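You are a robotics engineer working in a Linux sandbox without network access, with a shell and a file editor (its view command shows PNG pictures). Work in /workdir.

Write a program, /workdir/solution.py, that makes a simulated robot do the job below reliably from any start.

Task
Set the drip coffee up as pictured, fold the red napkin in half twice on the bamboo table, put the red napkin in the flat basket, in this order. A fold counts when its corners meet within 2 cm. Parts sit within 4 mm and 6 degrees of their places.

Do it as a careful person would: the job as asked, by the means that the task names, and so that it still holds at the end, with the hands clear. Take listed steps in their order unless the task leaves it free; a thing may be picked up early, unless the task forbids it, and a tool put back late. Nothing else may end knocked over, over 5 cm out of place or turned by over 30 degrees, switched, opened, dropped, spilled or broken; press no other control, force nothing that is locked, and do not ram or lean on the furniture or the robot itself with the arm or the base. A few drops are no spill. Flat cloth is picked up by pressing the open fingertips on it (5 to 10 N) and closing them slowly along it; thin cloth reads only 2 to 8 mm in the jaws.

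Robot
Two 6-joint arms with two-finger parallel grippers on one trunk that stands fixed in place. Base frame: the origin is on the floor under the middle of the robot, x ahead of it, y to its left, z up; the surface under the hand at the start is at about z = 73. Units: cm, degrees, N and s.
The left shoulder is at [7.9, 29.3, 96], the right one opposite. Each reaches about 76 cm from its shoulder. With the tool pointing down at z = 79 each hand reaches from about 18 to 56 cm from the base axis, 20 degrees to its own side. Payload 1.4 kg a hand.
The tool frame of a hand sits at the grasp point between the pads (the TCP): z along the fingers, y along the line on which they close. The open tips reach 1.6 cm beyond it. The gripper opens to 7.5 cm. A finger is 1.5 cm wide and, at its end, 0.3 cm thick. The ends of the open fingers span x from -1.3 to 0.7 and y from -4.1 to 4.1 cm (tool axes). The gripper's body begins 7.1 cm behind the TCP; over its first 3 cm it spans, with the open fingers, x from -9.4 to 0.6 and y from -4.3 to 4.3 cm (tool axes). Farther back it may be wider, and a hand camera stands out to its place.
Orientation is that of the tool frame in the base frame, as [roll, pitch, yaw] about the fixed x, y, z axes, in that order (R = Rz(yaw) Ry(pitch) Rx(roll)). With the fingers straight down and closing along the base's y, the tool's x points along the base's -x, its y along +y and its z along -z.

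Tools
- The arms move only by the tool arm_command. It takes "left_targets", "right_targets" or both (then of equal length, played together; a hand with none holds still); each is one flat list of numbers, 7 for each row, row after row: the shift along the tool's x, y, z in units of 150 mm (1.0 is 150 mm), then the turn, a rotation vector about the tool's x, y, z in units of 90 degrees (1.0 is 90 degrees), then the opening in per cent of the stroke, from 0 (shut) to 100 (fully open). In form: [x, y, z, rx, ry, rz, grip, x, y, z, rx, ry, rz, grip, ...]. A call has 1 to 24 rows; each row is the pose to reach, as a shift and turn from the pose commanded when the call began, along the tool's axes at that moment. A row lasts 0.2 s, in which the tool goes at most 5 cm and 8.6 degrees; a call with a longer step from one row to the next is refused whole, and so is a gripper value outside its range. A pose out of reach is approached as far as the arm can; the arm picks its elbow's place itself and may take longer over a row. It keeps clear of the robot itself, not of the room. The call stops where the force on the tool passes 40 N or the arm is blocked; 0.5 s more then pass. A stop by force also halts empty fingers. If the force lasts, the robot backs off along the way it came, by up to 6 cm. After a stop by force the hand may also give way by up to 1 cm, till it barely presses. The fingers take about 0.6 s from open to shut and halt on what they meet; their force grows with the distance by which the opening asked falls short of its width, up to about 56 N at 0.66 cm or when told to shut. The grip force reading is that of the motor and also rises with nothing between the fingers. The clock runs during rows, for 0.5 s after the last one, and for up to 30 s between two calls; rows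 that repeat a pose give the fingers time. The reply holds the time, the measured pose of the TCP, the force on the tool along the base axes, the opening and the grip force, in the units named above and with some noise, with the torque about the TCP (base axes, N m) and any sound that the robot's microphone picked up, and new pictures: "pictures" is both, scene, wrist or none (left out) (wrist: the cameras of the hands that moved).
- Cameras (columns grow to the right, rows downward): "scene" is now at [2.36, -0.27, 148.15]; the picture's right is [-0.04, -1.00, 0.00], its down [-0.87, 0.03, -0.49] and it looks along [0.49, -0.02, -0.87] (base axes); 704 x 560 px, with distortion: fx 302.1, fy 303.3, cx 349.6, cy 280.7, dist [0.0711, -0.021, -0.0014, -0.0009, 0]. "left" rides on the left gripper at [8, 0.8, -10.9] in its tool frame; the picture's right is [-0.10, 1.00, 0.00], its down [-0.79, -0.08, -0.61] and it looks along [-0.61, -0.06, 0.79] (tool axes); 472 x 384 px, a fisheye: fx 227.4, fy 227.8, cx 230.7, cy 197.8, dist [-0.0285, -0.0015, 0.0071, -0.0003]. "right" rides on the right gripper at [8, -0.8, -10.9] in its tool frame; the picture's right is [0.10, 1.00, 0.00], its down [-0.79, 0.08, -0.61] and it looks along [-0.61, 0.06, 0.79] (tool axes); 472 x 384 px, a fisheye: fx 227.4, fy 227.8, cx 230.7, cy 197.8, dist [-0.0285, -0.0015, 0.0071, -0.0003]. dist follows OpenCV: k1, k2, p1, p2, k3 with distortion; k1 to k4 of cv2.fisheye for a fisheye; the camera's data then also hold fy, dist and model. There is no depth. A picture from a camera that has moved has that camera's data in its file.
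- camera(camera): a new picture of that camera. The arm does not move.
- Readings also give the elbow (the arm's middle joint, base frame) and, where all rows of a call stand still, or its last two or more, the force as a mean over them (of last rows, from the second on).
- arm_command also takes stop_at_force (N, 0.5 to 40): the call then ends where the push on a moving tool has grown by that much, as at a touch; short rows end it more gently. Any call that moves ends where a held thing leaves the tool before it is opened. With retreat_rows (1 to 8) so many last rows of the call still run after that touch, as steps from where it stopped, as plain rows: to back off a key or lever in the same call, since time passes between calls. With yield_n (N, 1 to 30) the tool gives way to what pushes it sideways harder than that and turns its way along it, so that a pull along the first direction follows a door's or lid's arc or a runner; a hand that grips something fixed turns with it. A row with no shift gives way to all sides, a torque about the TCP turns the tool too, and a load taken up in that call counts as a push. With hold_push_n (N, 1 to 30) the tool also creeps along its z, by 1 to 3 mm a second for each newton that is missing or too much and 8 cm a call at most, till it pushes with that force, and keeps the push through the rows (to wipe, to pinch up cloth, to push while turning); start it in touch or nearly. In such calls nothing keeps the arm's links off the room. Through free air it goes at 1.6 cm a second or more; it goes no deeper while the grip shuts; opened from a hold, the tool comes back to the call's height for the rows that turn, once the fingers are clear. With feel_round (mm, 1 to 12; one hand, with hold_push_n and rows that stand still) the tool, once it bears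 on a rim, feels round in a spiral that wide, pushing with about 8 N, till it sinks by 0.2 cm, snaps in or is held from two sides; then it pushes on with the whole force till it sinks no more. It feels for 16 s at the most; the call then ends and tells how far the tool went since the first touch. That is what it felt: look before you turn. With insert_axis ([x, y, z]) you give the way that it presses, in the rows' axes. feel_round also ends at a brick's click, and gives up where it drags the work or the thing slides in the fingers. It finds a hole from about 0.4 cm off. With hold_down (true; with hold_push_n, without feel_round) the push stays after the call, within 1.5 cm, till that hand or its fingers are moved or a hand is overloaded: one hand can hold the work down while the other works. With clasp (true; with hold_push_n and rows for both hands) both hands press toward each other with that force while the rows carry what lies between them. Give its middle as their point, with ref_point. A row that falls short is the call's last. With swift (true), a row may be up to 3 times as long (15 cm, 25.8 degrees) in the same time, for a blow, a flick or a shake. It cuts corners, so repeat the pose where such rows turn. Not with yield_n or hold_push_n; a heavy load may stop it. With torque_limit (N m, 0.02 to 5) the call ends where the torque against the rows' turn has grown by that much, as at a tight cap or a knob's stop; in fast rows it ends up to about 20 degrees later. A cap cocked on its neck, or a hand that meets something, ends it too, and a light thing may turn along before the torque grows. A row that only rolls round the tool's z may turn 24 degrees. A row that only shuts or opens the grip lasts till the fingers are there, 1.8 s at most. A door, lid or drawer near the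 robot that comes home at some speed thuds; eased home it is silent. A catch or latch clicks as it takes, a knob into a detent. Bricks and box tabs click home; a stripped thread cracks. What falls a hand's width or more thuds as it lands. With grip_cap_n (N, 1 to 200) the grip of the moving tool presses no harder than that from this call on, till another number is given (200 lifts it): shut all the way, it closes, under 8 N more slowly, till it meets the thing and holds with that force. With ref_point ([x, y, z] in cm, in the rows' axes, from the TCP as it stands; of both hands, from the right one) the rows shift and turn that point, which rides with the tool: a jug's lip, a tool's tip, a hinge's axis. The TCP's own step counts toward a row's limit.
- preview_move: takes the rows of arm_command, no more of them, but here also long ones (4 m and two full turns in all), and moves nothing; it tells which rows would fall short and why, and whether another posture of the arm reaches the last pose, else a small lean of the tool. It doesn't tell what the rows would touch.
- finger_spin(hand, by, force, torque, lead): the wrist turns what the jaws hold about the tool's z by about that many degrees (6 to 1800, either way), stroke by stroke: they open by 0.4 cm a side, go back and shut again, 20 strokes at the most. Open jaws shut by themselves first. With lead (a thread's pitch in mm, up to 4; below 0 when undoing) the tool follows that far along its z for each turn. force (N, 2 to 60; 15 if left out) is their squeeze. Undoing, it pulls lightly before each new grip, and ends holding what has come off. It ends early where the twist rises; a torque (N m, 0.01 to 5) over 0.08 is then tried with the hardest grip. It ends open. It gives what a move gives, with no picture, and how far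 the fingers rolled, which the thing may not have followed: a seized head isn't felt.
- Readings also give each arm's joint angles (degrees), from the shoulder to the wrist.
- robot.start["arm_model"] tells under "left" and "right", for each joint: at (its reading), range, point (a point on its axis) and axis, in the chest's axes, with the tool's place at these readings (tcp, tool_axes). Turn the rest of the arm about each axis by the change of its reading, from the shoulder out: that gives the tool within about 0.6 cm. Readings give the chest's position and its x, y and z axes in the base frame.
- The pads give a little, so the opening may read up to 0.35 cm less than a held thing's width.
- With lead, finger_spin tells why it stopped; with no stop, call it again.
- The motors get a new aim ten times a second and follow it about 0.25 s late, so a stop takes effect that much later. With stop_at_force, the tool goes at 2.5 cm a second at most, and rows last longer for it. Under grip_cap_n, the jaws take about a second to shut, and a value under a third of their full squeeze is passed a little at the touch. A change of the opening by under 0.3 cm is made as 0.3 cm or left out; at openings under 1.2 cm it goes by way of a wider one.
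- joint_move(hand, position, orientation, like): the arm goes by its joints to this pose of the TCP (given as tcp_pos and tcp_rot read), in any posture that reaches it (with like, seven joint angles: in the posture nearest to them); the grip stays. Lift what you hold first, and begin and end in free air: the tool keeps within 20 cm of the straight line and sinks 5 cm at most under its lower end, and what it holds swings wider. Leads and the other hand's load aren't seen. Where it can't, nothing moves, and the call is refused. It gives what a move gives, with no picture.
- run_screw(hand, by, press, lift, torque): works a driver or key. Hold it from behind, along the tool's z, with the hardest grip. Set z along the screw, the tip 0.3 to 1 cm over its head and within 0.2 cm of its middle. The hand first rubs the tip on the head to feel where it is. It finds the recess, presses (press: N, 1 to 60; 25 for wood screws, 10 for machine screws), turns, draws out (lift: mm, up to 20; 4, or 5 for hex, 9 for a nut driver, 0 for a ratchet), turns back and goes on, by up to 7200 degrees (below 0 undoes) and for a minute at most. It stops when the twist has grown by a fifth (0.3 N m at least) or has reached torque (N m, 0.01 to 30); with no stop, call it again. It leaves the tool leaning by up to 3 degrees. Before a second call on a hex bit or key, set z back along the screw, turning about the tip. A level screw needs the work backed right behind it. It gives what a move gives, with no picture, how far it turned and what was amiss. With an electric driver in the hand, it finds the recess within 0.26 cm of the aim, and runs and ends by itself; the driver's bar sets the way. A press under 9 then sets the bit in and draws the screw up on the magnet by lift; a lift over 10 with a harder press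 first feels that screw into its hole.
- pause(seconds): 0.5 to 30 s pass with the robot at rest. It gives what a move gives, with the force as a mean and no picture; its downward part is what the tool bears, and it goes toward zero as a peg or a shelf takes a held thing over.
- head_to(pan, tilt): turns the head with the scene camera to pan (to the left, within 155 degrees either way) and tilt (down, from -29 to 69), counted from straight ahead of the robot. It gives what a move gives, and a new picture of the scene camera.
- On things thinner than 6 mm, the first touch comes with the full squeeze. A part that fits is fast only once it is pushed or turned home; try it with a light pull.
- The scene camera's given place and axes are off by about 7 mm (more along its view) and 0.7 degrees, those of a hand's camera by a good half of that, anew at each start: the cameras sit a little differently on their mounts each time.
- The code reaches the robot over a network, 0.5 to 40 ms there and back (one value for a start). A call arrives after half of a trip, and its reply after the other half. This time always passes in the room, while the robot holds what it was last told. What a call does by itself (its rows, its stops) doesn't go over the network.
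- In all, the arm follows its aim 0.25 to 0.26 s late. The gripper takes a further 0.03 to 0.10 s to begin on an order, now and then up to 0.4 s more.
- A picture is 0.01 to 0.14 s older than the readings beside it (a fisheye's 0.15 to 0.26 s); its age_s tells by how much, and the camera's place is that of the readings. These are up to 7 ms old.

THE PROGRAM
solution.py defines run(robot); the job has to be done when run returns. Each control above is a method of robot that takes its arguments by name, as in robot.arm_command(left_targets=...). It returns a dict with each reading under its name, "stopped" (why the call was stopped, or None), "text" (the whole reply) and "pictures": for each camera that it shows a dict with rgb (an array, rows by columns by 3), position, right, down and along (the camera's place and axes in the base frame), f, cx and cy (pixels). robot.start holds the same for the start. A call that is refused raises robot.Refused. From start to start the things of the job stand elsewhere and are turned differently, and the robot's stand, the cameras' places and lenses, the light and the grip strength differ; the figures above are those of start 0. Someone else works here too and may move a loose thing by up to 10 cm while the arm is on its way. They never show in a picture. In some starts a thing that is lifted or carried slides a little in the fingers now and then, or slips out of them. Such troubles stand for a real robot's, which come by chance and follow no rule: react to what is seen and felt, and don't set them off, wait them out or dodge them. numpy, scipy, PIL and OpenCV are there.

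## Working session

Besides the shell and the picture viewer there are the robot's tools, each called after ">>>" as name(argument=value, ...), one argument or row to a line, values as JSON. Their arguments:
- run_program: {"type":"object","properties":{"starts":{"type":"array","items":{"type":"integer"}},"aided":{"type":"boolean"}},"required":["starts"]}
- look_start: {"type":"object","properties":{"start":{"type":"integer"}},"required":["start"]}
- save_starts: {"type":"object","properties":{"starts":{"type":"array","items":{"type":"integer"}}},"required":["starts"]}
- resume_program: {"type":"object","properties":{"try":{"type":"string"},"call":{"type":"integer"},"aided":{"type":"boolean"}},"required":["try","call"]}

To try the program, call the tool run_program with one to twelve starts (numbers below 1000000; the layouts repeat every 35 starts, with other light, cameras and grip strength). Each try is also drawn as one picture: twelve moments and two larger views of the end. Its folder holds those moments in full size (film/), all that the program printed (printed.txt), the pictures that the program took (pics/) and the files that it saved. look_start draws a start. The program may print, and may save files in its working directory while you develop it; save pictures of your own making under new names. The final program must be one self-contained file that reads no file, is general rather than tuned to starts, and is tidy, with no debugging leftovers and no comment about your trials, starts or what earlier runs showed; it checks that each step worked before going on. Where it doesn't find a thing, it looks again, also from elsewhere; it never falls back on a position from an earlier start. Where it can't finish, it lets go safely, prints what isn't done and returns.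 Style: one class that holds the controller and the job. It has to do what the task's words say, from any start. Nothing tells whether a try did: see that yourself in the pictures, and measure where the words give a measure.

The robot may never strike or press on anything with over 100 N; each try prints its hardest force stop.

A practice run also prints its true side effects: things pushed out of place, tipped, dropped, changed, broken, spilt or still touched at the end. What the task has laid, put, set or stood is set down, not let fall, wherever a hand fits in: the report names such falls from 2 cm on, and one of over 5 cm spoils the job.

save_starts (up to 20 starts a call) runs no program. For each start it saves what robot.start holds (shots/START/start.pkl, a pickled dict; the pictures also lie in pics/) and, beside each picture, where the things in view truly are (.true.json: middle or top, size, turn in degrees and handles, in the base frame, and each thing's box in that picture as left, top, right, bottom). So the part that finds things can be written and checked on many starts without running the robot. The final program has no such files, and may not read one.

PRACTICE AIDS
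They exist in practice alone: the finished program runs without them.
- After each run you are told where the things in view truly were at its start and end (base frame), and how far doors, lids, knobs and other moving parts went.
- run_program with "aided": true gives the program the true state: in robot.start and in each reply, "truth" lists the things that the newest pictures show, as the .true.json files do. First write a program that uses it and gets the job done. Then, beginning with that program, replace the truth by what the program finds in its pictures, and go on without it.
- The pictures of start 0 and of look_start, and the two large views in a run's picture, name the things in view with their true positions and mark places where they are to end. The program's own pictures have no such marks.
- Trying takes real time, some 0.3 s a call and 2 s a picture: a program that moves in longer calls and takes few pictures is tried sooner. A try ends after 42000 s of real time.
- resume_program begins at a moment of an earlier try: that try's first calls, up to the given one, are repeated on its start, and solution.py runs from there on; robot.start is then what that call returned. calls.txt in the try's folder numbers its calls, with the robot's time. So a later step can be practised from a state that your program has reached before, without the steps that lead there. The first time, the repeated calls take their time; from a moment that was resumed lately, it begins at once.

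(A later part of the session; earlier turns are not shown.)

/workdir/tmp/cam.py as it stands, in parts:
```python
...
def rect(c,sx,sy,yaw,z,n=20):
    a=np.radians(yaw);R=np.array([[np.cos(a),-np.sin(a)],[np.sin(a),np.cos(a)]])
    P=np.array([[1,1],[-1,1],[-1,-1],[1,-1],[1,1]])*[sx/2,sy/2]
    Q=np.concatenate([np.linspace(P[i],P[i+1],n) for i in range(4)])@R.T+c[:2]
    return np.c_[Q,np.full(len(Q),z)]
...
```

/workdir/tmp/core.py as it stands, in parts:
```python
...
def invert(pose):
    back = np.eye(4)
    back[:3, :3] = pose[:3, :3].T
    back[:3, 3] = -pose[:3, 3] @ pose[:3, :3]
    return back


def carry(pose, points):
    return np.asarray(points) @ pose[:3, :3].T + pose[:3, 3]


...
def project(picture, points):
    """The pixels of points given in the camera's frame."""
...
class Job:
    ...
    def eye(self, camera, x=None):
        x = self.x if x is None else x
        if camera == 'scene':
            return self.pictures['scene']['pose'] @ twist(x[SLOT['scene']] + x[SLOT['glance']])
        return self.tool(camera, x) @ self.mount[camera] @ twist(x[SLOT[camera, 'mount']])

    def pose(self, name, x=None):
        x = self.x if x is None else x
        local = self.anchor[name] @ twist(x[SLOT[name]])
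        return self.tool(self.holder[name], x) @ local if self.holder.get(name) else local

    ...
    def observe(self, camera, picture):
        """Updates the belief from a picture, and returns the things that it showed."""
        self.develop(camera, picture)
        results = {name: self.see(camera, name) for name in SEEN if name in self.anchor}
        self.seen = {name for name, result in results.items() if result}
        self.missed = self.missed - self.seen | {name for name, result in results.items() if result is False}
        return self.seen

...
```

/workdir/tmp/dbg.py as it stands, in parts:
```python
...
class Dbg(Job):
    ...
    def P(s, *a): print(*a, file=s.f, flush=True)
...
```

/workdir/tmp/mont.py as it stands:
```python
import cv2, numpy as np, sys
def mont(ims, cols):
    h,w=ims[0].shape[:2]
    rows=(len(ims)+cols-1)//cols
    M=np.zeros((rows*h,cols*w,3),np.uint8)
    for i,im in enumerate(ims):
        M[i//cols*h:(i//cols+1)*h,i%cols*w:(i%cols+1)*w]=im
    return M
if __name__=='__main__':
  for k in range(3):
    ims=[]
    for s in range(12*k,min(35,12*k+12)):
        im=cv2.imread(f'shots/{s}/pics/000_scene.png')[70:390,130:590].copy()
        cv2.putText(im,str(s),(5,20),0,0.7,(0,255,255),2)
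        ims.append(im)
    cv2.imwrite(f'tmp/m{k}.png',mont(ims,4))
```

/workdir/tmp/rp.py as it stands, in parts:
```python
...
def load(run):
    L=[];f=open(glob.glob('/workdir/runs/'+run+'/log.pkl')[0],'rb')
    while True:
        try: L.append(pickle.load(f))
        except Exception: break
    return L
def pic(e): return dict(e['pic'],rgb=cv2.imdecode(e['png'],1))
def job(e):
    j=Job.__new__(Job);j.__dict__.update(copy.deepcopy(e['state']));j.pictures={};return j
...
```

```bash
cd /workdir/tmp; sed -n 43,127p 70_tent_v2.txt; python3 - <<'E'
from rp import *
for s in (76,77,78,93,96,99):
    L=load('018_start%d'%s);last=None;print(s,open('/workdir/runs/018_start%d/out.txt'%s).readline()[:200])
    for e in L[:16]:
        t=e['state']['truth'].get('red napkin')
        if not t or 'pinch' not in e['where']: continue
        C=np.array(t['own_corners']);r=e['state']['reading']
        if last is not None and abs(C-last).max()>.1: print('  ',e['i'],'dx NL %.1f FL %.1f | NR %.1f FR %.1f'%tuple((C-last)[[0,3,1,2],0]),r['left_finger_gap'],r['right_finger_gap'])
        last=C
E
```

```text
    def reach(self, hand, frame, x, z, both, roll=0.0):
        """The hand's pose with its fingertips at x and z in a frame on the table; a roll lifts the one ahead."""
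        spot, yaw = carry(frame, [x, 0, z]), facing(hand, frame, both)
        pose = tips_pose(spot, yaw, least_lean(hand, spot, yaw, 10 * both, lambda pose: self.reading_for(hand, pose))[0])
        pivot = frame @ shift(x, 0, z)
        return pivot @ turn(1, -roll) @ invert(pivot) @ pose

    def sweep(self, frames, *spots, roll=0.0, **options):
        """Moves the hands' fingertips through spots (x, z), each in its own frame."""
        ways = {hand: [self.reading_for(hand, self.reach(hand, frame, x, z, len(frames) > 1, roll)) for x, z in spots]
                for hand, frame in frames.items()}
        if not self.glide(ways, **options):
            raise RuntimeError('the arms did not get to where they were sent')

    def pinch(self, frames, gap, force, scoop=0.0, roll=0.0):
        """Gathers cloth between the fingers at the frames that a function gives, and lifts it a little.

        With scoop, the fingertip ahead holds the layers still while the other one sweeps them up.
        """
        hands = list(frames())
        both = len(hands) > 1
        for hand in hands:
            self.travel(hand, self.reach(hand, frames()[hand], 0, 11, both, roll), gap=gap, look=True)
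        for height in (4.5, 1.2):
            self.spot_corners(hands)
            self.sweep(frames(), (0, height), roll=roll, speed=2.0, look=True)
        self.spot_corners(hands, 1.0)
        self.anchor.pop('napkin', None)
        for hand, frame in frames().items():
            goal = self.reach(hand, frame, 0, 0.9, both, roll)
            for _ in range(2):
                if abs((invert(frame) @ (goal - self.tool(hand)))[0, 3]) > 0.12:
                    self.nudge(hand, goal)
        self.play({hand: [(self.aim[hand], gap)] * 6 for hand in hands}, hold_push_n=force, grip_cap_n=200)
        self.pinched = {hand: carry(invert(frame) @ self.tool(hand), TIPS) for hand, frame in frames().items()}
        for _ in range(4):
            gaps = {hand: self.reading[hand + '_finger_gap'] for hand in hands}
            shares = [*np.linspace(0, 1, int(max(gaps.values()) / V['step']) + 2)[1:], 1]
            if self.play({hand: [(shift(*frame[:3, 0] * share * gaps[hand] / 2 * scoop) @ self.aim[hand], gaps[hand] * (1 - share))
                                 for share in shares] for hand, frame in frames().items()}, look=True, hold_push_n=force):
                break
        self.glide({hand: [shift(z=5) @ self.aim[hand]] for hand in hands}, gap=0, speed=1.2, look=True)
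        for hand in hands:
            self.settle(hand)
        if min(self.reading[hand + '_finger_gap'] for hand in hands) < 0.09:
            raise RuntimeError('the fingers did not catch the napkin')

    def hoist(self, hands, height):
        frames = {hand: shift(*carry(self.tool(hand), TIPS)[:2], TABLE) @ turn(2, heading(self.tool(hand)[:2, 1])) for hand in hands}
        self.sweep(frames, (0, height), speed=1.5, look=True)

    def lay(self, frames, length, floor=0.0):
        """Lays hanging cloth down so that it trails flat behind the hands, which end at the frames, and lets go."""
        drag = V['drag']
        self.sweep(frames, (-length - drag, floor + length + 2), speed=2.0, look=True)
        self.sweep(frames, (-length - drag + 3, floor + length - 0.5), (-length / 2, floor + length / 2), speed=1.2, look=True)
        self.sweep(frames, (-1.5, floor + 1.6), (0, floor + V['low']), speed=1.2, look=True)
        self.glide({hand: [self.aim[hand]] for hand in frames}, gap=V['open'], rest=4, look=True)
        if V['wipe']:
            self.glide({hand: [shift(*frame[:3, 0] * V['wipe']) @ shift(z=0.5) @ self.aim[hand]] for hand, frame in frames.items()}, speed=1.0, look=True)
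        self.sweep(frames, (V['wipe'], floor + 8), speed=2.0, look=True)

    def first_fold(self):
        def frames():
            left, right = (self.corners[0] + self.corners[3]) / 2, (self.corners[1] + self.corners[2]) / 2
            return {hand: hem_frame(left, right, -SIDE[hand] * (15.1 - V['side'])) for hand in SIDE}

        self.survey()
        self.find_open_napkin()
        self.pinch(frames, V['gap1'], 7)
        self.hoist(SIDE, 15)
        y = self.corners[:, 1].mean()
        self.lay({hand: shift(max(self.edge + 19, 42), y - SIDE[hand] * (15.1 - V['side']), TABLE) for hand in SIDE}, 15.2 - V['gap1'] / 2)

    def second_fold(self):
        def frames():
            far, near = self.corners[2:].mean(0), self.corners[:2].mean(0)
            return {V['hand']: hem_frame(far, near, V['along'])}

        self.survey()
        self.find_napkin()
        self.pinch(frames, V['gap2'], V['force2'])
        self.hoist([V['hand']], 16)
        x, y = self.corners[:, :2].mean(0)
        self.lay({V['hand']: shift(x + V['along'], y - 5, TABLE) @ turn(2, -90)}, 15.2 - V['gap2'] / 2)
76 {'step': 0.5, 'low': 1.0, 'open': 4, 'wipe': 4, 'drag': 3, 'side': 2.2, 'gap1': 5, 'gap2': 5, 'force2': 7, 'along': 0, 'hand': 'right', 'gap3': 5, 'force3': 8, 'scoop': 1, 'roll': 4, 'coffee': 0}

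   8 dx NL 2.9 FL 1.9 | NR 2.7 FR -2.5 0.0 0.18
   10 dx NL -0.2 FL 0.7 | NR -0.8 FR -1.2 0.0 0.18
77 {'step': 0.5, 'low': 1.0, 'open': 4, 'wipe': 4, 'drag': 3, 'side': 2.2, 'gap1': 5, 'gap2': 6.5, 'force2': 10, 'along': 2, 'hand': 'right', 'gap3': 5, 'force3': 8, 'scoop': 1, 'roll': 4, 'coffee': 0}

   8 dx NL 2.6 FL 0.7 | NR 2.9 FR -2.9 0.0 0.2
   10 dx NL -0.4 FL 0.7 | NR -0.6 FR -1.4 0.0 0.17
78 {'step': 0.5, 'low': 1.0, 'open': 4, 'wipe': 4, 'drag': 3, 'side': 3, 'gap1': 6, 'gap2': 5, 'force2': 7, 'along': 4, 'hand': 'left', 'gap3': 5, 'force3': 8, 'scoop': 1, 'roll': 4, 'coffee': 0}

   8 dx NL 3.7 FL -4.5 | NR 4.3 FR -2.5 0.53 0.19
   10 dx NL 0.0 FL -1.7 | NR -0.7 FR -1.1 0.25 0.19
93 {'step': 0.5, 'low': 1.0, 'open': 4, 'wipe': 4, 'drag': 3, 'side': 2.2, 'gap1': 5, 'gap2': 5, 'force2': 7, 'along': -5.5, 'hand': 'right', 'gap3': 4, 'force3': 8, 'scoop': 1, 'roll': 7, 'coffee': 0}

   8 dx NL 2.8 FL -1.3 | NR 2.9 FR -3.1 0.78 0.25
96 {'step': 0.5, 'low': 1.0, 'open': 4, 'wipe': 0, 'drag': 3, 'side': 2.2, 'gap1': 5, 'gap2': 5, 'force2': 7, 'along': -3, 'hand': 'right', 'gap3': 5, 'force3': 8, 'scoop': 1, 'roll': 4, 'coffee': 0}

   8 dx NL 3.0 FL -1.4 | NR 3.0 FR 1.2 0.18 0.0
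   10 dx NL -0.5 FL -2.4 | NR -0.2 FR 0.3 0.18 0.0
99 {'step': 0.5, 'low': 1.0, 'open': 4, 'wipe': 4, 'drag': 3, 'side': 2.2, 'gap1': 5, 'gap2': 6, 'force2': 5, 'along': 0, 'hand': 'right', 'gap3': 5, 'force3': 8, 'scoop': 0, 'roll': 4, 'coffee': 0}

   8 dx NL 2.8 FL -1.0 | NR 3.1 FR -2.0 0.18 0.18
   10 dx NL 0.0 FL -2.0 | NR -0.8 FR -1.1 0.18 0.16
```

```bash
cd /workdir/tmp; cat x3.py | cut -c1-220; for s in 175 177 186 190 194 195 207; do echo $s; grep -E '^(\{|==|RES|>>)' ../runs/021_start$s/out.txt | cut -c1-170 | head -14; done
```

```text
import os
K=int(os.getcwd().split('start')[-1].split('_')[0])
V=dict(step=.5,open=3,rise=0,side=6,gap1=5,deep1=4.4,roll1=0,scoop1=0,low1=1.0,short1=0,skew1=0,wipe1=4)
def tc(s): return np.array(s.truth['red napkin']['own_corners'])
def rep(s,label):
    C=tc(s);s.P('@',label,'|',' '.join('%.1f,%.1f,%.1f'%tuple(c) for c in C-s.C0),'top %.1f'%(s.truth['red napkin']['top_z']-73),'g',[s.reading[h+'_finger_gap'] for h in SIDE],'obs',s.nobs-1,'t%.0f'%s.reading['clock'])
def tp(s,hand,frame,x,z,roll,both,lean=None):
    spot=carry(frame,[x,0,z]);yaw=facing(hand,frame,both)
    if abs(frame[0,0])>.5 and not both:
        out=heading(outward(hand,spot));yaw=out+(yaw-out+90)%180-90
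    pose=tips_pose(spot,yaw,least_lean(hand,spot,yaw,lean or 12*both,lambda p:s.reading_for(hand,p))[0]);pivot=frame@shift(x,0,z)
    return pivot@turn(1,-roll)@invert(pivot)@pose
def approach(s,ff,x,gap,roll,far=True,lean=None,hover=1.1):
    both=len(ff())>1
    if far:
        for h in ff(): s.travel(h,tp(s,h,ff()[h],x,8,roll,both,lean),gap=gap,look=True)
        s.spot_corners(ff(),range(4))
    for z in (4,hover):
        s.glide({h:[s.reading_for(h,tp(s,h,f,x,z,roll,both,lean))] for h,f in ff().items()},gap=gap,speed=2,look=z<3 or far)
        if far: s.spot_corners(ff(),range(4),1.5)
    s.anchor.pop('napkin',None)
    for h,f in ff().items():
        g=tp(s,h,f,x,hover-.4,roll,both,lean)
        if norm((g-s.tool(h))[:2,3])>.2: s.nudge(h,g)
def press(s,fr,gap,F=7,**o):
    s.play({h:[(s.aim[h],gap)]*6 for h in fr},hold_push_n=F,**o)
    for h,f in fr.items():
        t=invert(f)@s.tool(h);s.P('@   tips',h[0],carry(t,TIPS),'roll %.1f'%(np.degrees(t[2,1])*np.sign(t[0,1])),s.reading[h+'_force'],s.reading[h+'_moment'])
def shut(s,hands,g,step=.5,F=7,look=True,**o):
    for _ in range(4):
        G={h:s.reading[h+'_finger_gap'] for h in hands};sh=[*np.linspace(0,1,int(max(abs(v-g) for v in G.values())/step)+2)[1:],1]
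        if s.play({h:[(s.aim[h],G[h]+(g-G[h])*a) for a in sh] for h in hands},look=look,hold_push_n=F,**o): break
def lift(s,hands,z,gap=None,look=True):
    s.glide({h:[shift(z=z)@s.aim[h]] for h in hands},gap=gap,speed=1.5,look=look)
    for h in hands: s.settle(h)
def off(s,hands,gap):
    s.play({h:[(shift(z=z)@s.aim[h],gap) for z in (.3,.8,1.5,2.5,3.5,4,4,4,4,4)] for h in hands},look=True)
    for h in hands: s.settle(h)
def hem(s,hand,side,along): return lambda:{hand:fold_frames(s.corners,side,along)[0]}
def iron(s,ff,xs):
    for x in xs:
        approach(s,ff,x,0,0,False,hover=2.5);press(s,ff(),0);shut(s,ff(),0);rep(s,'pressed %.1f'%x);off(s,ff(),0);rep(s,' after')
def e_progress(s):
    ff=hem(s,'left',3,-13.3)
    for i,g in enumerate((2.5,1.6,1.0,.6,0)):
        approach(s,ff,4.6-2.6,5.2,1,i==0,hover=2 if i else 1.1);press(s,ff(),5.2);shut(s,ff(),g);rep(s,'shut %.1f'%g)
        off(s,ff(),5.2);D=(tc(s)-s.C0)*[1,1,0];D[0]=D[1]+D[3]-D[2];s.corners=s.corners+D;s.C0=s.C0+D;rep(s,' released')
    iron(s,ff,[2.6,1.8,3.4])
def e_soft(s):
    for hand,side,along,g,cap,wait in (('left',3,-13.3,0,2,0),('right',1,13.3,0.3,200,0),('left',3,0,0,200,0)):
        s.survey();s.find_napkin();s.C0=tc(s);ff=hem(s,hand,side,along)
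        approach(s,ff,2,5.2,1);press(s,ff(),5.2,grip_cap_n=cap);shut(s,ff(),g,grip_cap_n=cap);rep(s,'shut %.1f cap %d force %.1f'%(g,cap,s.reading[hand+'_finger_force']))
        lift(s,ff(),5);rep(s,' lifted');lift(s,ff(),-4.6,look=False);off(s,ff(),5.2);rep(s,' released')
        if cap==200 and g==0:
            approach(s,ff,9,0,0,False);press(s,ff(),0)
            s.play({hand:[(shift(y=-.1*i)@s.aim[hand],0) for i in range(48)]},look=True,hold_push_n=5);rep(s,'dragged awake 10s');off(s,ff(),0)
def e_small(s):
    for hand,side,along,gap,deep in (('left',3,-13.3,3.7,3.3),('right',1,13.3,3.7,3.3),('left',3,-2,3.4,3.1),('right',1,-2,4.1,3.7),('left',0,-3,2.4,2.0)):
        s.survey();s.find_napkin();s.C0=tc(s);ff=hem(s,hand,side,along)
        approach(s,ff,deep-gap/2,gap,1);press(s,ff(),gap);shut(s,ff(),0,.3);rep(s,'shut gap %.1f deep %.1f'%(gap,deep))
        lift(s,ff(),4);rep(s,' lifted');lift(s,ff(),-3.6,look=False);off(s,ff(),4);rep(s,' released')
def e_diag(s):
    for hand,i,gap,deep in (('left',0,3.4,2.6),('right',1,3.4,2.6),('left',0,4.8,4.4),('right',1,4.8,4.4)):
        s.survey();s.find_napkin();s.C0=tc(s)
        ff=lambda:{hand:shift(*s.corners[i][:2],TABLE)@turn(2,heading(s.corners[i-2]-s.corners[i]))}
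        approach(s,ff,deep-gap/2,gap,1);press(s,ff(),gap);shut(s,ff(),0,.3);rep(s,'diag %d gap %.1f deep %.1f'%(i,gap,deep))
        lift(s,ff(),4);rep(s,' lifted');lift(s,ff(),-3.6,look=False);off(s,ff(),4);rep(s,' released')
def e_tent(s,gap,F,lean,inset):
    ff=lambda:{h:fold_frames(s.corners,0,-SIDE[h]*(15.1-inset))[0] for h in SIDE}
    for i,roll in enumerate((0,1,2,-1,3,-2)):
        approach(s,ff,15.1,gap,roll,i==0,lean);s.C0=tc(s);press(s,ff(),gap,F);shut(s,SIDE,gap-3,F=F);rep(s,'tent roll %.0f'%roll)
        shut(s,SIDE,gap,1,F,look=False);off(s,SIDE,gap);rep(s,' back');s.corners=s.corners+(tc(s)-s.C0)*[1,1,0]
def e_fold(s):
    s.fold(*plan_first_fold(s.corners,s.edge,s.poses(),V['side']),1);s.survey();rep(s,'folded');s.find_napkin()
    ff=lambda:{'left':fold_frames(s.corners,0,10)[0]};s.travel('left',tp(s,'left',ff()['left'],1,8,0,False),gap=0,look=True);iron(s,ff,[.8,1.8])
    s.survey();rep(s,'end')
def exp(s):
    for hand in SIDE: s.see_fingers(hand, s.robot.start['pictures'][hand])
    s.attempt(s.survey);s.fixtures['card'] = shift(*s.pose('server')[:3, 3]) @ CARD
    s.find_open_napkin();s.C0=tc(s)
    {175:e_progress,186:e_soft,195:e_small,194:e_diag,177:lambda s:e_tent(s,7.5,7,12,2.5),190:lambda s:e_tent(s,6,10,38,4),207:e_fold}[K](s)
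Dbg.run=exp
175
177
186
190
194
195
207
>> imeError('the fingers did not catch the napkin')
```

```bash
cd /workdir/tmp; for s in 177 190; do echo $s; grep -E '^@' ../runs/021_start$s/out.txt | grep -v back | cut -c1-150 | head -18; done; for s in 195 194; do echo $s; grep -E '^@' ../runs/021_start$s/out.txt | grep -v tips| cut -c1-150 | head -15; done
```

```text
177
@   tips l [15.07 -0.19  0.12] roll -0.1 [-0.6, 0.7, 5.1] [0.02, 0.2, -0.02]
@   tips r [15.52  1.22  0.11] roll 0.7 [-1.9, -2.9, 3.0] [-0.02, 0.09, -0.02]
@ tent roll 0 | 2.0,0.7,0.0 2.5,0.5,0.0 0.6,0.8,0.0 -0.7,0.8,0.0 top 1.7 g [4.51, 4.51] obs 8 t43
@   tips l [15.29 -0.05  0.25] roll 1.3 [-1.2, 1.0, 3.7] [0.02, 0.13, -0.06]
@   tips r [15.81  0.91  0.21] roll 1.6 [-3.6, -3.5, 3.9] [0.03, 0.12, 0.06]
@ tent roll 1 | 1.3,0.4,0.0 2.7,0.2,0.0 0.0,0.0,0.0 0.0,0.0,0.0 top 2.3 g [4.51, 4.51] obs 12 t56
@   tips l [15.29 -0.13  0.33] roll 2.3 [1.4, 1.2, 3.3] [-0.02, 0.14, -0.06]
@   tips r [15.72  1.03  0.3 ] roll 2.6 [-4.0, -3.7, 1.8] [-0.02, 0.02, 0.03]
@ tent roll 2 | 1.3,0.5,0.0 2.7,0.6,0.0 -0.1,0.0,0.0 0.1,0.0,0.0 top 2.1 g [4.51, 4.51] obs 16 t68
@   tips l [14.99 -0.03  0.03] roll -1.1 [-0.7, -0.2, 5.7] [-0.02, 0.19, -0.06]
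@   tips r [ 8.21 -5.57 -0.11] roll -0.5 [-0.8, -1.1, 2.7] [-0.02, -0.07, -0.02]
@ tent roll -1 | 1.5,1.1,0.0 -0.8,1.2,0.0 -1.4,-0.6,0.0 0.5,-0.6,0.0 top 1.5 g [4.51, 4.51] obs 20 t84
@   tips l [15.28 -0.06  0.29] roll 3.4 [-2.0, 0.2, 4.6] [0.0, 0.13, -0.02]
@   tips r [15.84  1.21  0.44] roll 3.4 [-2.8, -2.6, 1.5] [0.01, -0.04, 0.04]
@ tent roll 3 | 1.8,0.7,0.0 3.8,1.4,0.3 0.0,0.8,0.0 0.5,0.7,0.0 top 2.7 g [4.48, 4.55] obs 22 t99
@   tips l [15.06 -0.07  0.13] roll -1.8 [-0.7, -0.3, 4.8] [0.02, -0.2, 0.0]
@   tips r [ 4.59 -8.27 -0.02] roll -1.9 [0.1, -1.0, 3.2] [-0.01, -0.11, -0.01]
@ tent roll -2 | 0.0,0.0,0.0 0.0,0.0,0.0 0.0,0.0,0.0 0.2,0.0,0.0 top 3.2 g [4.58, 4.51] obs 26 t116
190
@   tips l [15.23 -0.24  0.26] roll 0.3 [0.8, 2.5, 7.0] [-0.01, 0.22, -0.1]
@   tips r [15.49  1.97  0.73] roll 1.2 [-0.2, -0.6, 2.3] [-0.07, 0.05, -0.03]
@ tent roll 0 | 2.3,0.3,0.0 0.0,0.2,0.0 0.0,0.1,0.0 -1.8,0.0,0.0 top 1.4 g [2.83, 3.01] obs 8 t35
@   tips l [15.1  -1.05  2.49] roll 1.1 [0.5, 0.0, 0.4] [0.02, 0.02, -0.03]
@   tips r [11.12  1.03 -2.68] roll -9.7 [-1.0, 0.4, -1.1] [-0.01, 0.02, -0.04]
@ tent roll 1 | 0.1,0.2,0.0 -0.1,0.2,0.0 -0.2,0.8,0.0 0.3,-0.7,0.0 top 3.0 g [2.95, 2.98] obs 8 t56
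@   tips l [15.64 -4.27  0.42] roll 1.2 [0.2, -0.4, -0.4] [0.01, 0.0, -0.01]
@   tips r [11.45  3.26  0.37] roll -3.0 [-14.5, -9.5, 15.0] [-1.3, -0.85, -0.18]
@ tent roll 2 | -0.3,0.0,0.0 -0.1,0.0,0.0 -0.7,1.2,0.0 0.4,-1.7,0.0 top 3.0 g [4.35, 3.87] obs 8 t66
@   tips l [16.09 -4.46  0.41] roll 1.1 [0.9, 0.3, 0.1] [0.0, 0.01, -0.02]
@   tips r [8.43 1.71 0.33] roll -1.1 [-14.7, -11.0, 15.3] [-1.01, -1.06, -0.11]
@ tent roll -1 | 0.1,0.0,0.0 -0.4,-0.1,0.0 -1.6,0.7,0.0 -0.6,-2.3,0.0 top 2.5 g [3.85, 4.37] obs 8 t77
@   tips l [17.1  -3.14  0.4 ] roll 1.2 [0.9, 0.0, 0.5] [0.0, -0.05, 0.03]
@   tips r [6.67 0.8  0.47] roll 0.6 [-15.9, -11.7, 15.9] [-1.22, -1.29, -0.01]
@ tent roll 3 | 0.6,0.2,0.0 0.6,0.1,0.0 -0.8,-0.7,0.0 -0.3,-0.5,0.0 top 3.1 g [4.35, 4.12] obs 8 t87
@   tips l [17.02 -3.17  0.41] roll 1.0 [-1.0, -0.1, -0.4] [0.01, 0.01, -0.03]
@   tips r [6.56 0.78 0.42] roll 0.5 [-18.8, -11.8, 16.6] [-1.35, -1.47, -0.01]
@ tent roll -2 | 0.4,0.0,0.0 0.8,-0.1,0.1 -0.3,0.0,0.0 -0.1,-0.2,0.0 top 3.3 g [4.35, 3.94] obs 8 t98
195
@ shut gap 3.7 deep 3.3 | -0.1,-1.5,0.1 -0.8,1.7,0.0 -0.9,0.6,0.0 -0.2,0.6,0.0 top 1.4 g [0.19, 7.5] obs 5 t28
@  lifted | -0.2,-1.4,3.0 -0.9,2.1,0.0 -1.1,1.1,0.0 -0.8,1.1,0.0 top 4.3 g [0.19, 7.5] obs 6 t31
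@  released | -0.4,-0.1,0.4 -0.9,2.0,0.0 -1.0,1.1,0.0 -0.7,1.1,0.0 top 1.2 g [3.99, 7.5] obs 7 t35
@ shut gap 3.7 deep 3.3 | 0.0,0.3,0.0 0.3,1.1,0.2 -0.2,-0.1,0.0 0.1,-0.1,0.0 top 1.4 g [3.99, 1.67] obs 11 t58
@  lifted | -1.0,-0.1,0.0 0.0,1.9,2.2 -1.0,-0.6,0.0 -0.9,-0.6,0.0 top 3.7 g [3.99, 0.19] obs 12 t61
@  released | -1.0,-0.1,0.0 -0.5,0.6,0.1 -1.1,-0.6,0.0 -0.9,-0.6,0.0 top 1.2 g [3.99, 3.99] obs 13 t65
@ shut gap 3.4 deep 3.1 | 1.1,1.5,-0.3 0.1,0.3,0.0 0.2,1.0,0.0 -0.4,1.0,0.0 top 1.3 g [0.19, 3.99] obs 18 t87
@  lifted | 1.7,1.8,-0.4 0.1,0.6,0.0 0.3,1.4,0.0 -0.8,1.5,0.0 top 3.5 g [0.19, 3.99] obs 19 t90
@  released | 1.0,1.7,-0.2 0.0,0.6,0.0 0.3,1.3,0.0 -0.5,1.3,0.0 top 1.3 g [3.99, 3.99] obs 20 t94
@ shut gap 4.1 deep 3.7 | -0.1,0.0,0.0 1.3,-0.5,0.0 0.4,1.7,0.0 0.1,0.3,0.0 top 2.0 g [3.99, 0.0] obs 25 t116
@  lifted | -0.1,0.0,0.0 1.1,-0.4,0.0 0.6,1.6,0.0 0.1,0.3,0.0 top 1.8 g [3.99, 0.0] obs 26 t119
@  released | -0.5,-0.5,0.0 1.2,-0.9,0.0 1.1,0.9,0.0 0.1,0.4,0.0 top 1.3 g [3.99, 4.0] obs 27 t123
@ shut gap 2.4 deep 2.0 | 0.0,0.0,0.0 -0.1,0.0,0.0 0.0,0.0,0.0 0.0,0.0,0.0 top 1.3 g [0.19, 4.0] obs 32 t154
@  lifted | 0.0,0.0,0.0 -0.1,0.0,0.0 0.0,0.0,0.0 0.0,0.0,0.0 top 1.3 g [0.0, 4.0] obs 33 t156
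@  released | -1.4,0.0,0.1 -1.6,0.2,0.0 -1.7,-0.6,0.0 -1.0,-0.1,0.0 top 1.2 g [4.0, 4.0] obs 34 t160
194
@ diag 0 gap 3.4 deep 2.6 | 1.5,-1.3,0.2 -1.1,1.2,0.0 -1.0,0.8,0.0 -1.1,0.9,0.0 top 0.7 g [0.12, 7.5] obs 5 t26
@  lifted | 0.6,-1.2,3.1 -1.1,1.1,0.0 -1.1,1.3,0.0 -2.0,1.4,0.0 top 3.2 g [0.11, 7.5] obs 6 t29
@  released | -0.3,0.1,0.2 -1.1,1.0,0.0 -1.1,1.3,0.0 -2.1,1.3,0.0 top 0.9 g [4.02, 7.5] obs 7 t33
@ diag 1 gap 3.4 deep 2.6 | -0.5,-0.1,0.0 1.7,2.0,-0.1 -0.1,-0.1,0.0 0.1,-0.1,0.0 top 1.0 g [4.02, 0.16] obs 12 t64
@  lifted | -1.3,-0.9,-0.1 0.7,0.9,1.3 -0.7,-0.8,0.0 -0.7,-0.8,0.0 top 2.4 g [4.02, 0.14] obs 13 t66
@  released | -1.3,-0.9,-0.1 0.2,0.1,0.0 -0.7,-0.8,0.0 -0.7,-0.8,0.0 top 1.0 g [4.02, 3.95] obs 14 t70
@ diag 0 gap 4.8 deep 4.4 | 2.7,-1.2,2.2 -1.3,0.9,0.0 -1.4,1.4,0.0 -1.7,1.3,0.0 top 2.4 g [0.17, 3.95] obs 19 t96
@  lifted | 2.0,-0.8,5.4 -2.0,1.5,0.0 -2.0,2.2,0.0 -2.7,2.1,0.0 top 5.6 g [0.17, 3.95] obs 20 t99
@  released | -0.4,1.0,0.0 -2.0,1.5,0.0 -2.0,2.2,0.0 -2.9,2.1,0.0 top 1.3 g [3.97, 3.95] obs 21 t103
@ diag 1 gap 4.8 deep 4.4 | -0.5,0.1,0.0 2.5,3.2,0.0 -0.3,-0.2,0.0 0.2,-0.2,0.0 top 2.3 g [3.97, 0.22] obs 26 t138
@  lifted | -2.4,-1.3,0.0 1.4,1.7,1.3 -1.4,-1.3,0.0 -1.1,-1.3,0.0 top 3.3 g [3.97, 0.22] obs 27 t141
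@  released | -2.5,-1.4,-0.1 0.9,1.4,-0.1 -1.5,-1.3,0.0 -1.1,-1.3,0.0 top 1.9 g [3.97, 4.01] obs 28 t145
```

```bash
cd /workdir/tmp; sed -n 1,200p ../src/35_search.py | grep -n "" | sed -n '/def cloth_spots/,$p' | cut -d: -f2-; grep -n "^def \|^[A-Z_]* = " ../src/20_shapes.py ../src/30_vision.py ../src/35_search.py ../src/40_plan.py | cut -c1-150; grep -n -A8 "^CORNERS\|^HEM\|^OUTLINE\|^NAPKIN" ../src/20_shapes.py | cut -c1-200 | head -30
```

```text
def cloth_spots(picture, camera):
    """The spots that the largest patch of red and white check covers."""
    planes, clear = from_above(picture, camera)
    light, blue, red = np.moveaxis(planes, 2, 0)
    pink = (blue + 0.7 * red > 0.135) & (light + 1.5 * red > 0.35) & clear
    check = cv2.blur((pink & (red > 0.08)).astype(np.float32), (11, 11)) > 0.2
    mask = pink & (cv2.dilate(check.astype(np.uint8), np.ones((13, 13), np.uint8)) > 0)
    count, labels = cv2.connectedComponents(mask.astype(np.uint8))
    return GRID[labels == 1 + np.argmax(np.bincount(labels[mask] - 1, minlength=1))] if count > 1 else GRID[:0, 0]


def cloth_corners(spots):
    """The corners of a patch, counter-clockwise from the near left, and its frame."""
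    (x, y), _, angle = cv2.minAreaRect(spots[:, :2].astype(np.float32))
    frame = shift(x, y, TABLE) @ turn(2, (angle + 45) % 90 - 45)
    return spots[np.argmax(carry(invert(frame), spots)[:, :2] @ np.sign(CORNERS[:, :2]).T, axis=0)], frame


def table_edge(picture, camera, y):
    """How far ahead the table begins near y."""
    light = np.median(from_above(picture, camera)[0][:, abs(GRID[0, :, 1] - y) < 22, 0], axis=1)[:150]
    return GRID[3 + np.argmax((light[6:] - light[:-6]) * light[6:] ** 2), 0, 0]
../src/20_shapes.py:7:DARK = (STEP, 1.0, 0, 0, 0.06)
../src/20_shapes.py:8:STEEL = (LEANING, 0.5, -1.6, 0.6, 0.08)
../src/20_shapes.py:9:GLASS = (STEP, 0, -2.5, 2.5, 0.1)
../src/20_shapes.py:10:GLASS_RIM = (RIDGE, 0.3, 1.5, -1.5, 0.25)
../src/20_shapes.py:11:GREEN = (LEANING, 0.5, -0.5, 3.0, 0.14)
../src/20_shapes.py:12:GREEN_RIM = (RIDGE, 0.3, 0, -2.5, 0.28)
../src/20_shapes.py:13:WHITE_RIM = (RIDGE, 0.8, 0.4, 0, 0.25)
../src/20_shapes.py:14:GROOVE = (RIDGE, -2.5, 0, 0, 0.3)
../src/20_shapes.py:15:WICKER = (STEP, 1.3, 0, 0, 0.15)
../src/20_shapes.py:16:ANY = (CONTRAST, 0.8, 1.0, 1.0, 0.08)
../src/20_shapes.py:17:PINK = (STEP, 0, -1.5, -1.05, 0.15)
../src/20_shapes.py:20:SEATS = {'tumbler': (-3.69, 0.0, 2.55), 'pot': (4.81, 3.6, 2.0), 'tea': (4.81, -3.6, 1.63)}
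../src/20_shapes.py:25:RINGS = {
../src/20_shapes.py:38:WALLS = {
../src/20_shapes.py:47:CORNERS = np.array([[-15.44, 15.12, 0.15], [-14.91, -15.12, 0.15], [15.45, -15.12, 0.15], [14.9, 15.12, 0.15]])
../src/20_shapes.py:48:BOWS = [[-0.39, -0.83, -1.17, -1.25, -1.12, -1.0, -0.96, -1.0, -0.94, -0.69, -0.31],
../src/20_shapes.py:53:COLOURS = {
../src/20_shapes.py:64:BODIES = {
../src/20_shapes.py:72:HEIGHTS = {name: max(top for _, _, top in body) for name, body in BODIES.items()}
../src/20_shapes.py:74:FINGER_BACK = np.array([[0.49, 0.33, 1.27], [0.5, 0.5, 0.37], [0.51, 0.64, -0.63], [0.52, 0.91, -1.63],
../src/20_shapes.py:76:FINGER_FACE = np.array([[-0.46, -0.02, 1.37], [-1.59, 0.02, 0.47], [-2.68, 0.08, -0.73], [-3.66, 0.14, -1.93],
../src/30_vision.py:5:def project(picture, points):
../src/30_vision.py:24:def camera_pose(picture):
../src/30_vision.py:31:def colour_planes(rgb):
../src/30_vision.py:40:def sample(image, pixels):
../src/30_vision.py:47:def edge_rows(points, along, outward, look):
../src/30_vision.py:53:def ring_edges(eye, look, half, radius, height, x=0, y=0, long=0, wide=0):
../src/30_vision.py:70:def wall_edges(eye, look, r0, z0, r1, z1):
../src/30_vision.py:84:def hem_edges():
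../src/30_vision.py:93:def thing_edges(name, eye):
../src/30_vision.py:101:def finger_edges(gap):
../src/30_vision.py:111:def behind(points, eye, radius, bottom, top):
../src/30_vision.py:121:def unhidden_edges(name, poses, eye):
../src/30_vision.py:136:def hand_mask(picture, tool, gap):
../src/30_vision.py:149:def in_picture(picture, pose, edges):
../src/30_vision.py:160:def strength(picture, edges, pixels, reach):
../src/30_vision.py:169:def match(picture, pose, edges, offsets, blur=1.0):
../src/30_vision.py:177:def best_offset(picture, pose, edges, spread):
../src/30_vision.py:192:def nearest_edges(picture, pose, edges, span):
../src/30_vision.py:204:def fit_edges(picture, pose, spread, edges_at):
../src/35_search.py:3:def table_tint(picture):
../src/35_search.py:9:def likeness(picture, pose, name, offsets):
../src/35_search.py:18:def search_table(picture, camera, name):
../src/35_search.py:43:def find_on_table(picture, camera, name):
../src/35_search.py:57:PITCH = 0.2
../src/35_search.py:58:GRID = np.dstack(np.meshgrid(np.arange(12, 85, PITCH), np.arange(-68, 58, PITCH), TABLE + 0.2, indexing='ij'))
../src/35_search.py:61:def from_above(picture, camera):
../src/35_search.py:67:def cloth_spots(picture, camera):
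../src/35_search.py:78:def cloth_corners(spots):
../src/35_search.py:85:def table_edge(picture, camera, y):
../src/40_plan.py:6:STACKING = {'tumbler': ('server', BOARD, 0.7), 'phin': ('tumbler', 7.25, 0.55), 'press': ('phin', 1.95, 4.15),
../src/40_plan.py:9:GRIPS = {'tumbler': (5.5, 5.2), 'phin': (5.4, 3.5), 'press': (1.2, 2.7), 'lid': (1.45, 1.8),
../src/40_plan.py:11:PAD = np.array([-0.35, 0, 0.9])
../src/40_plan.py:12:GRIP_FORCE = 35
../src/40_plan.py:14:SLABS = {'server': [(2.07, 0, RING_TOP, 6.4, 4.7)], 'basket': [(1.5, 0, 2.4, 8.5, 8.5)],
../src/40_plan.py:16:CARD = shift(8.3) @ turn(1, 28) @ shift(5)  # it leans back, close behind the server
../src/40_plan.py:17:HAND_BALLS = np.array([[x, y, -8.6, 1.3] for x in (-0.6, -4.4, -8.2) for y in (-3.9, 0, 3.9)]
../src/40_plan.py:20:FINGER_BALLS = np.array([[0.7 - r - share * (2 - 2 * r + 0.86 * (TIP - z)), r, z, r] for share in (0, 0.5, 1)
../src/40_plan.py:24:def opening(name):
../src/40_plan.py:28:def seat(name, poses):
../src/40_plan.py:33:def supports(name):
../src/40_plan.py:37:def grip_pose(name, foot, yaw, lean):
../src/40_plan.py:44:def distance(balls, name, pose):
../src/40_plan.py:56:def clearance(tools, gap, poses, spared=(), load=None):
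../src/40_plan.py:73:def outward(hand, point):
../src/40_plan.py:79:def best_yaw(hand, name, foot, lean, poses, spared, rise):
../src/40_plan.py:93:def plan_part(name, poses, hands=SIDE):
../src/40_plan.py:106:def plan_coffee(poses, names):
../src/40_plan.py:115:def steps_between(start, end, stride, angle):
../src/40_plan.py:120:def plan_route(hand, start, goal, gap, poses, spared=(), load=None):
47:CORNERS = np.array([[-15.44, 15.12, 0.15], [-14.91, -15.12, 0.15], [15.45, -15.12, 0.15], [14.9, 15.12, 0.15]])
48-BOWS = [[-0.39, -0.83, -1.17, -1.25, -1.12, -1.0, -0.96, -1.0, -0.94, -0.69, -0.31],
49-        [-0.11, -0.21, -0.12, 0.11, 0.39, 0.61, 0.63, 0.46, 0.2, 0.1, 0.02],
50-        [-0.03, -0.07, -0.04, 0.2, 0.57, 0.75, 0.7, 0.42, 0.15, 0.06, 0.06],
51-        [-0.36, -0.68, -0.84, -0.82, -0.64, -0.54, -0.47, -0.5, -0.55, -0.44, -0.24]]
52-# Rings of known colour: radius, height, brightness, and blueness and redness beyond the table's.
53-COLOURS = {
54-    'server': [(2.0, 1.0, 0.4, -0.05, 0.15), (5.5, 1.0, 0.4, -0.03, 0.13)],
55-    'basket': [(3.0, 0.4, 0.72, -0.05, 0.02), (6.0, 0.4, 0.72, -0.05, 0.02)],
```

```bash
cd /workdir/tmp; cat > rect.py <<'E'
# rect.py run:obs ... rectified top views in the napkin's frame
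from rp import *
ims=[]
for spec in sys.argv[1:]:
  run,obs=spec.split(':');L=load(run.replace('_','_start'))
  for a in obs.split(','):
    e=L[int(a)];j=job(e);p=pic(e);j.observe(e['cam'],p);N=j.pose('napkin');eye=j.eye(e['cam'])
    g=np.arange(17,-17,-.08);P=np.stack([*np.meshgrid(g,g,indexing='ij'),np.full((len(g),)*2,.15)],-1)
    u=project(j.pictures[e['cam']],carry(invert(eye)@N,P.reshape(-1,3))).reshape(len(g),len(g),2).astype('f4')
    im=cv2.remap(p['rgb'][...,::-1],u[...,0],u[...,1],cv2.INTER_CUBIC)
    for k in range(-15,16,5):
        q=int((17-k)/.08);cv2.line(im,(q,0),(q,8),(255,0,0));cv2.line(im,(0,q),(8,q),(255,0,0))
    ims.append(im)
cv2.imwrite('a.png',mont(ims,3))
E
python3 rect.py 022_227:1,2,7 022_219:1,2 022_243:2
```

```text
Traceback (most recent call last):
  File "/workdir/tmp/rect.py", line 7, in <module>
    e=L[int(a)];j=job(e);p=pic(e);j.observe(e['cam'],p);N=j.pose('napkin');eye=j.eye(e['cam'])
                                                          ~~~~~~^^^^^^^^^^
  File "/workdir/tmp/core.py", line 849, in pose
    local = self.anchor[name] @ twist(x[SLOT[name]])
            ~~~~~~~~~~~^^^^^^
KeyError: 'napkin'
```

View /workdir/tmp/a.png

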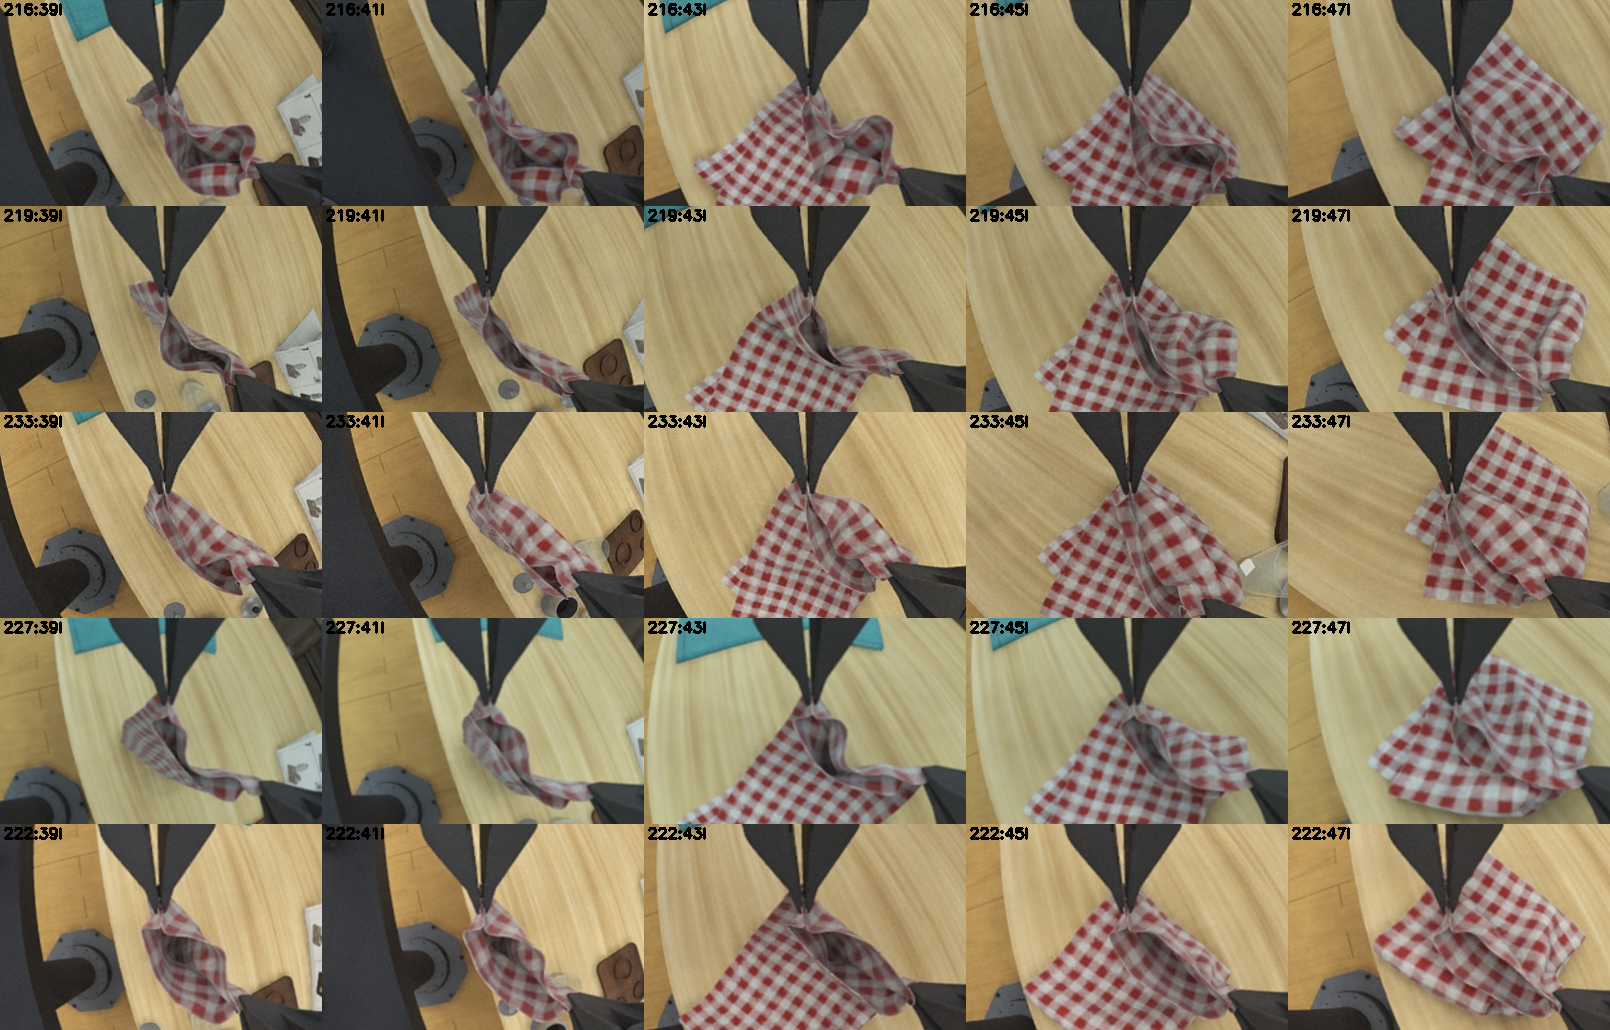

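```bash
cd /workdir/tmp; sed -i "s/j.observe(e\['cam'\],p);N=j.pose('napkin')/j.observe(e['cam'],p);N=job(L[2]).pose('napkin')/" rect.py; python3 rect.py 022_227:1,2 022_219:2 && echo ok
```

```text
ok
```

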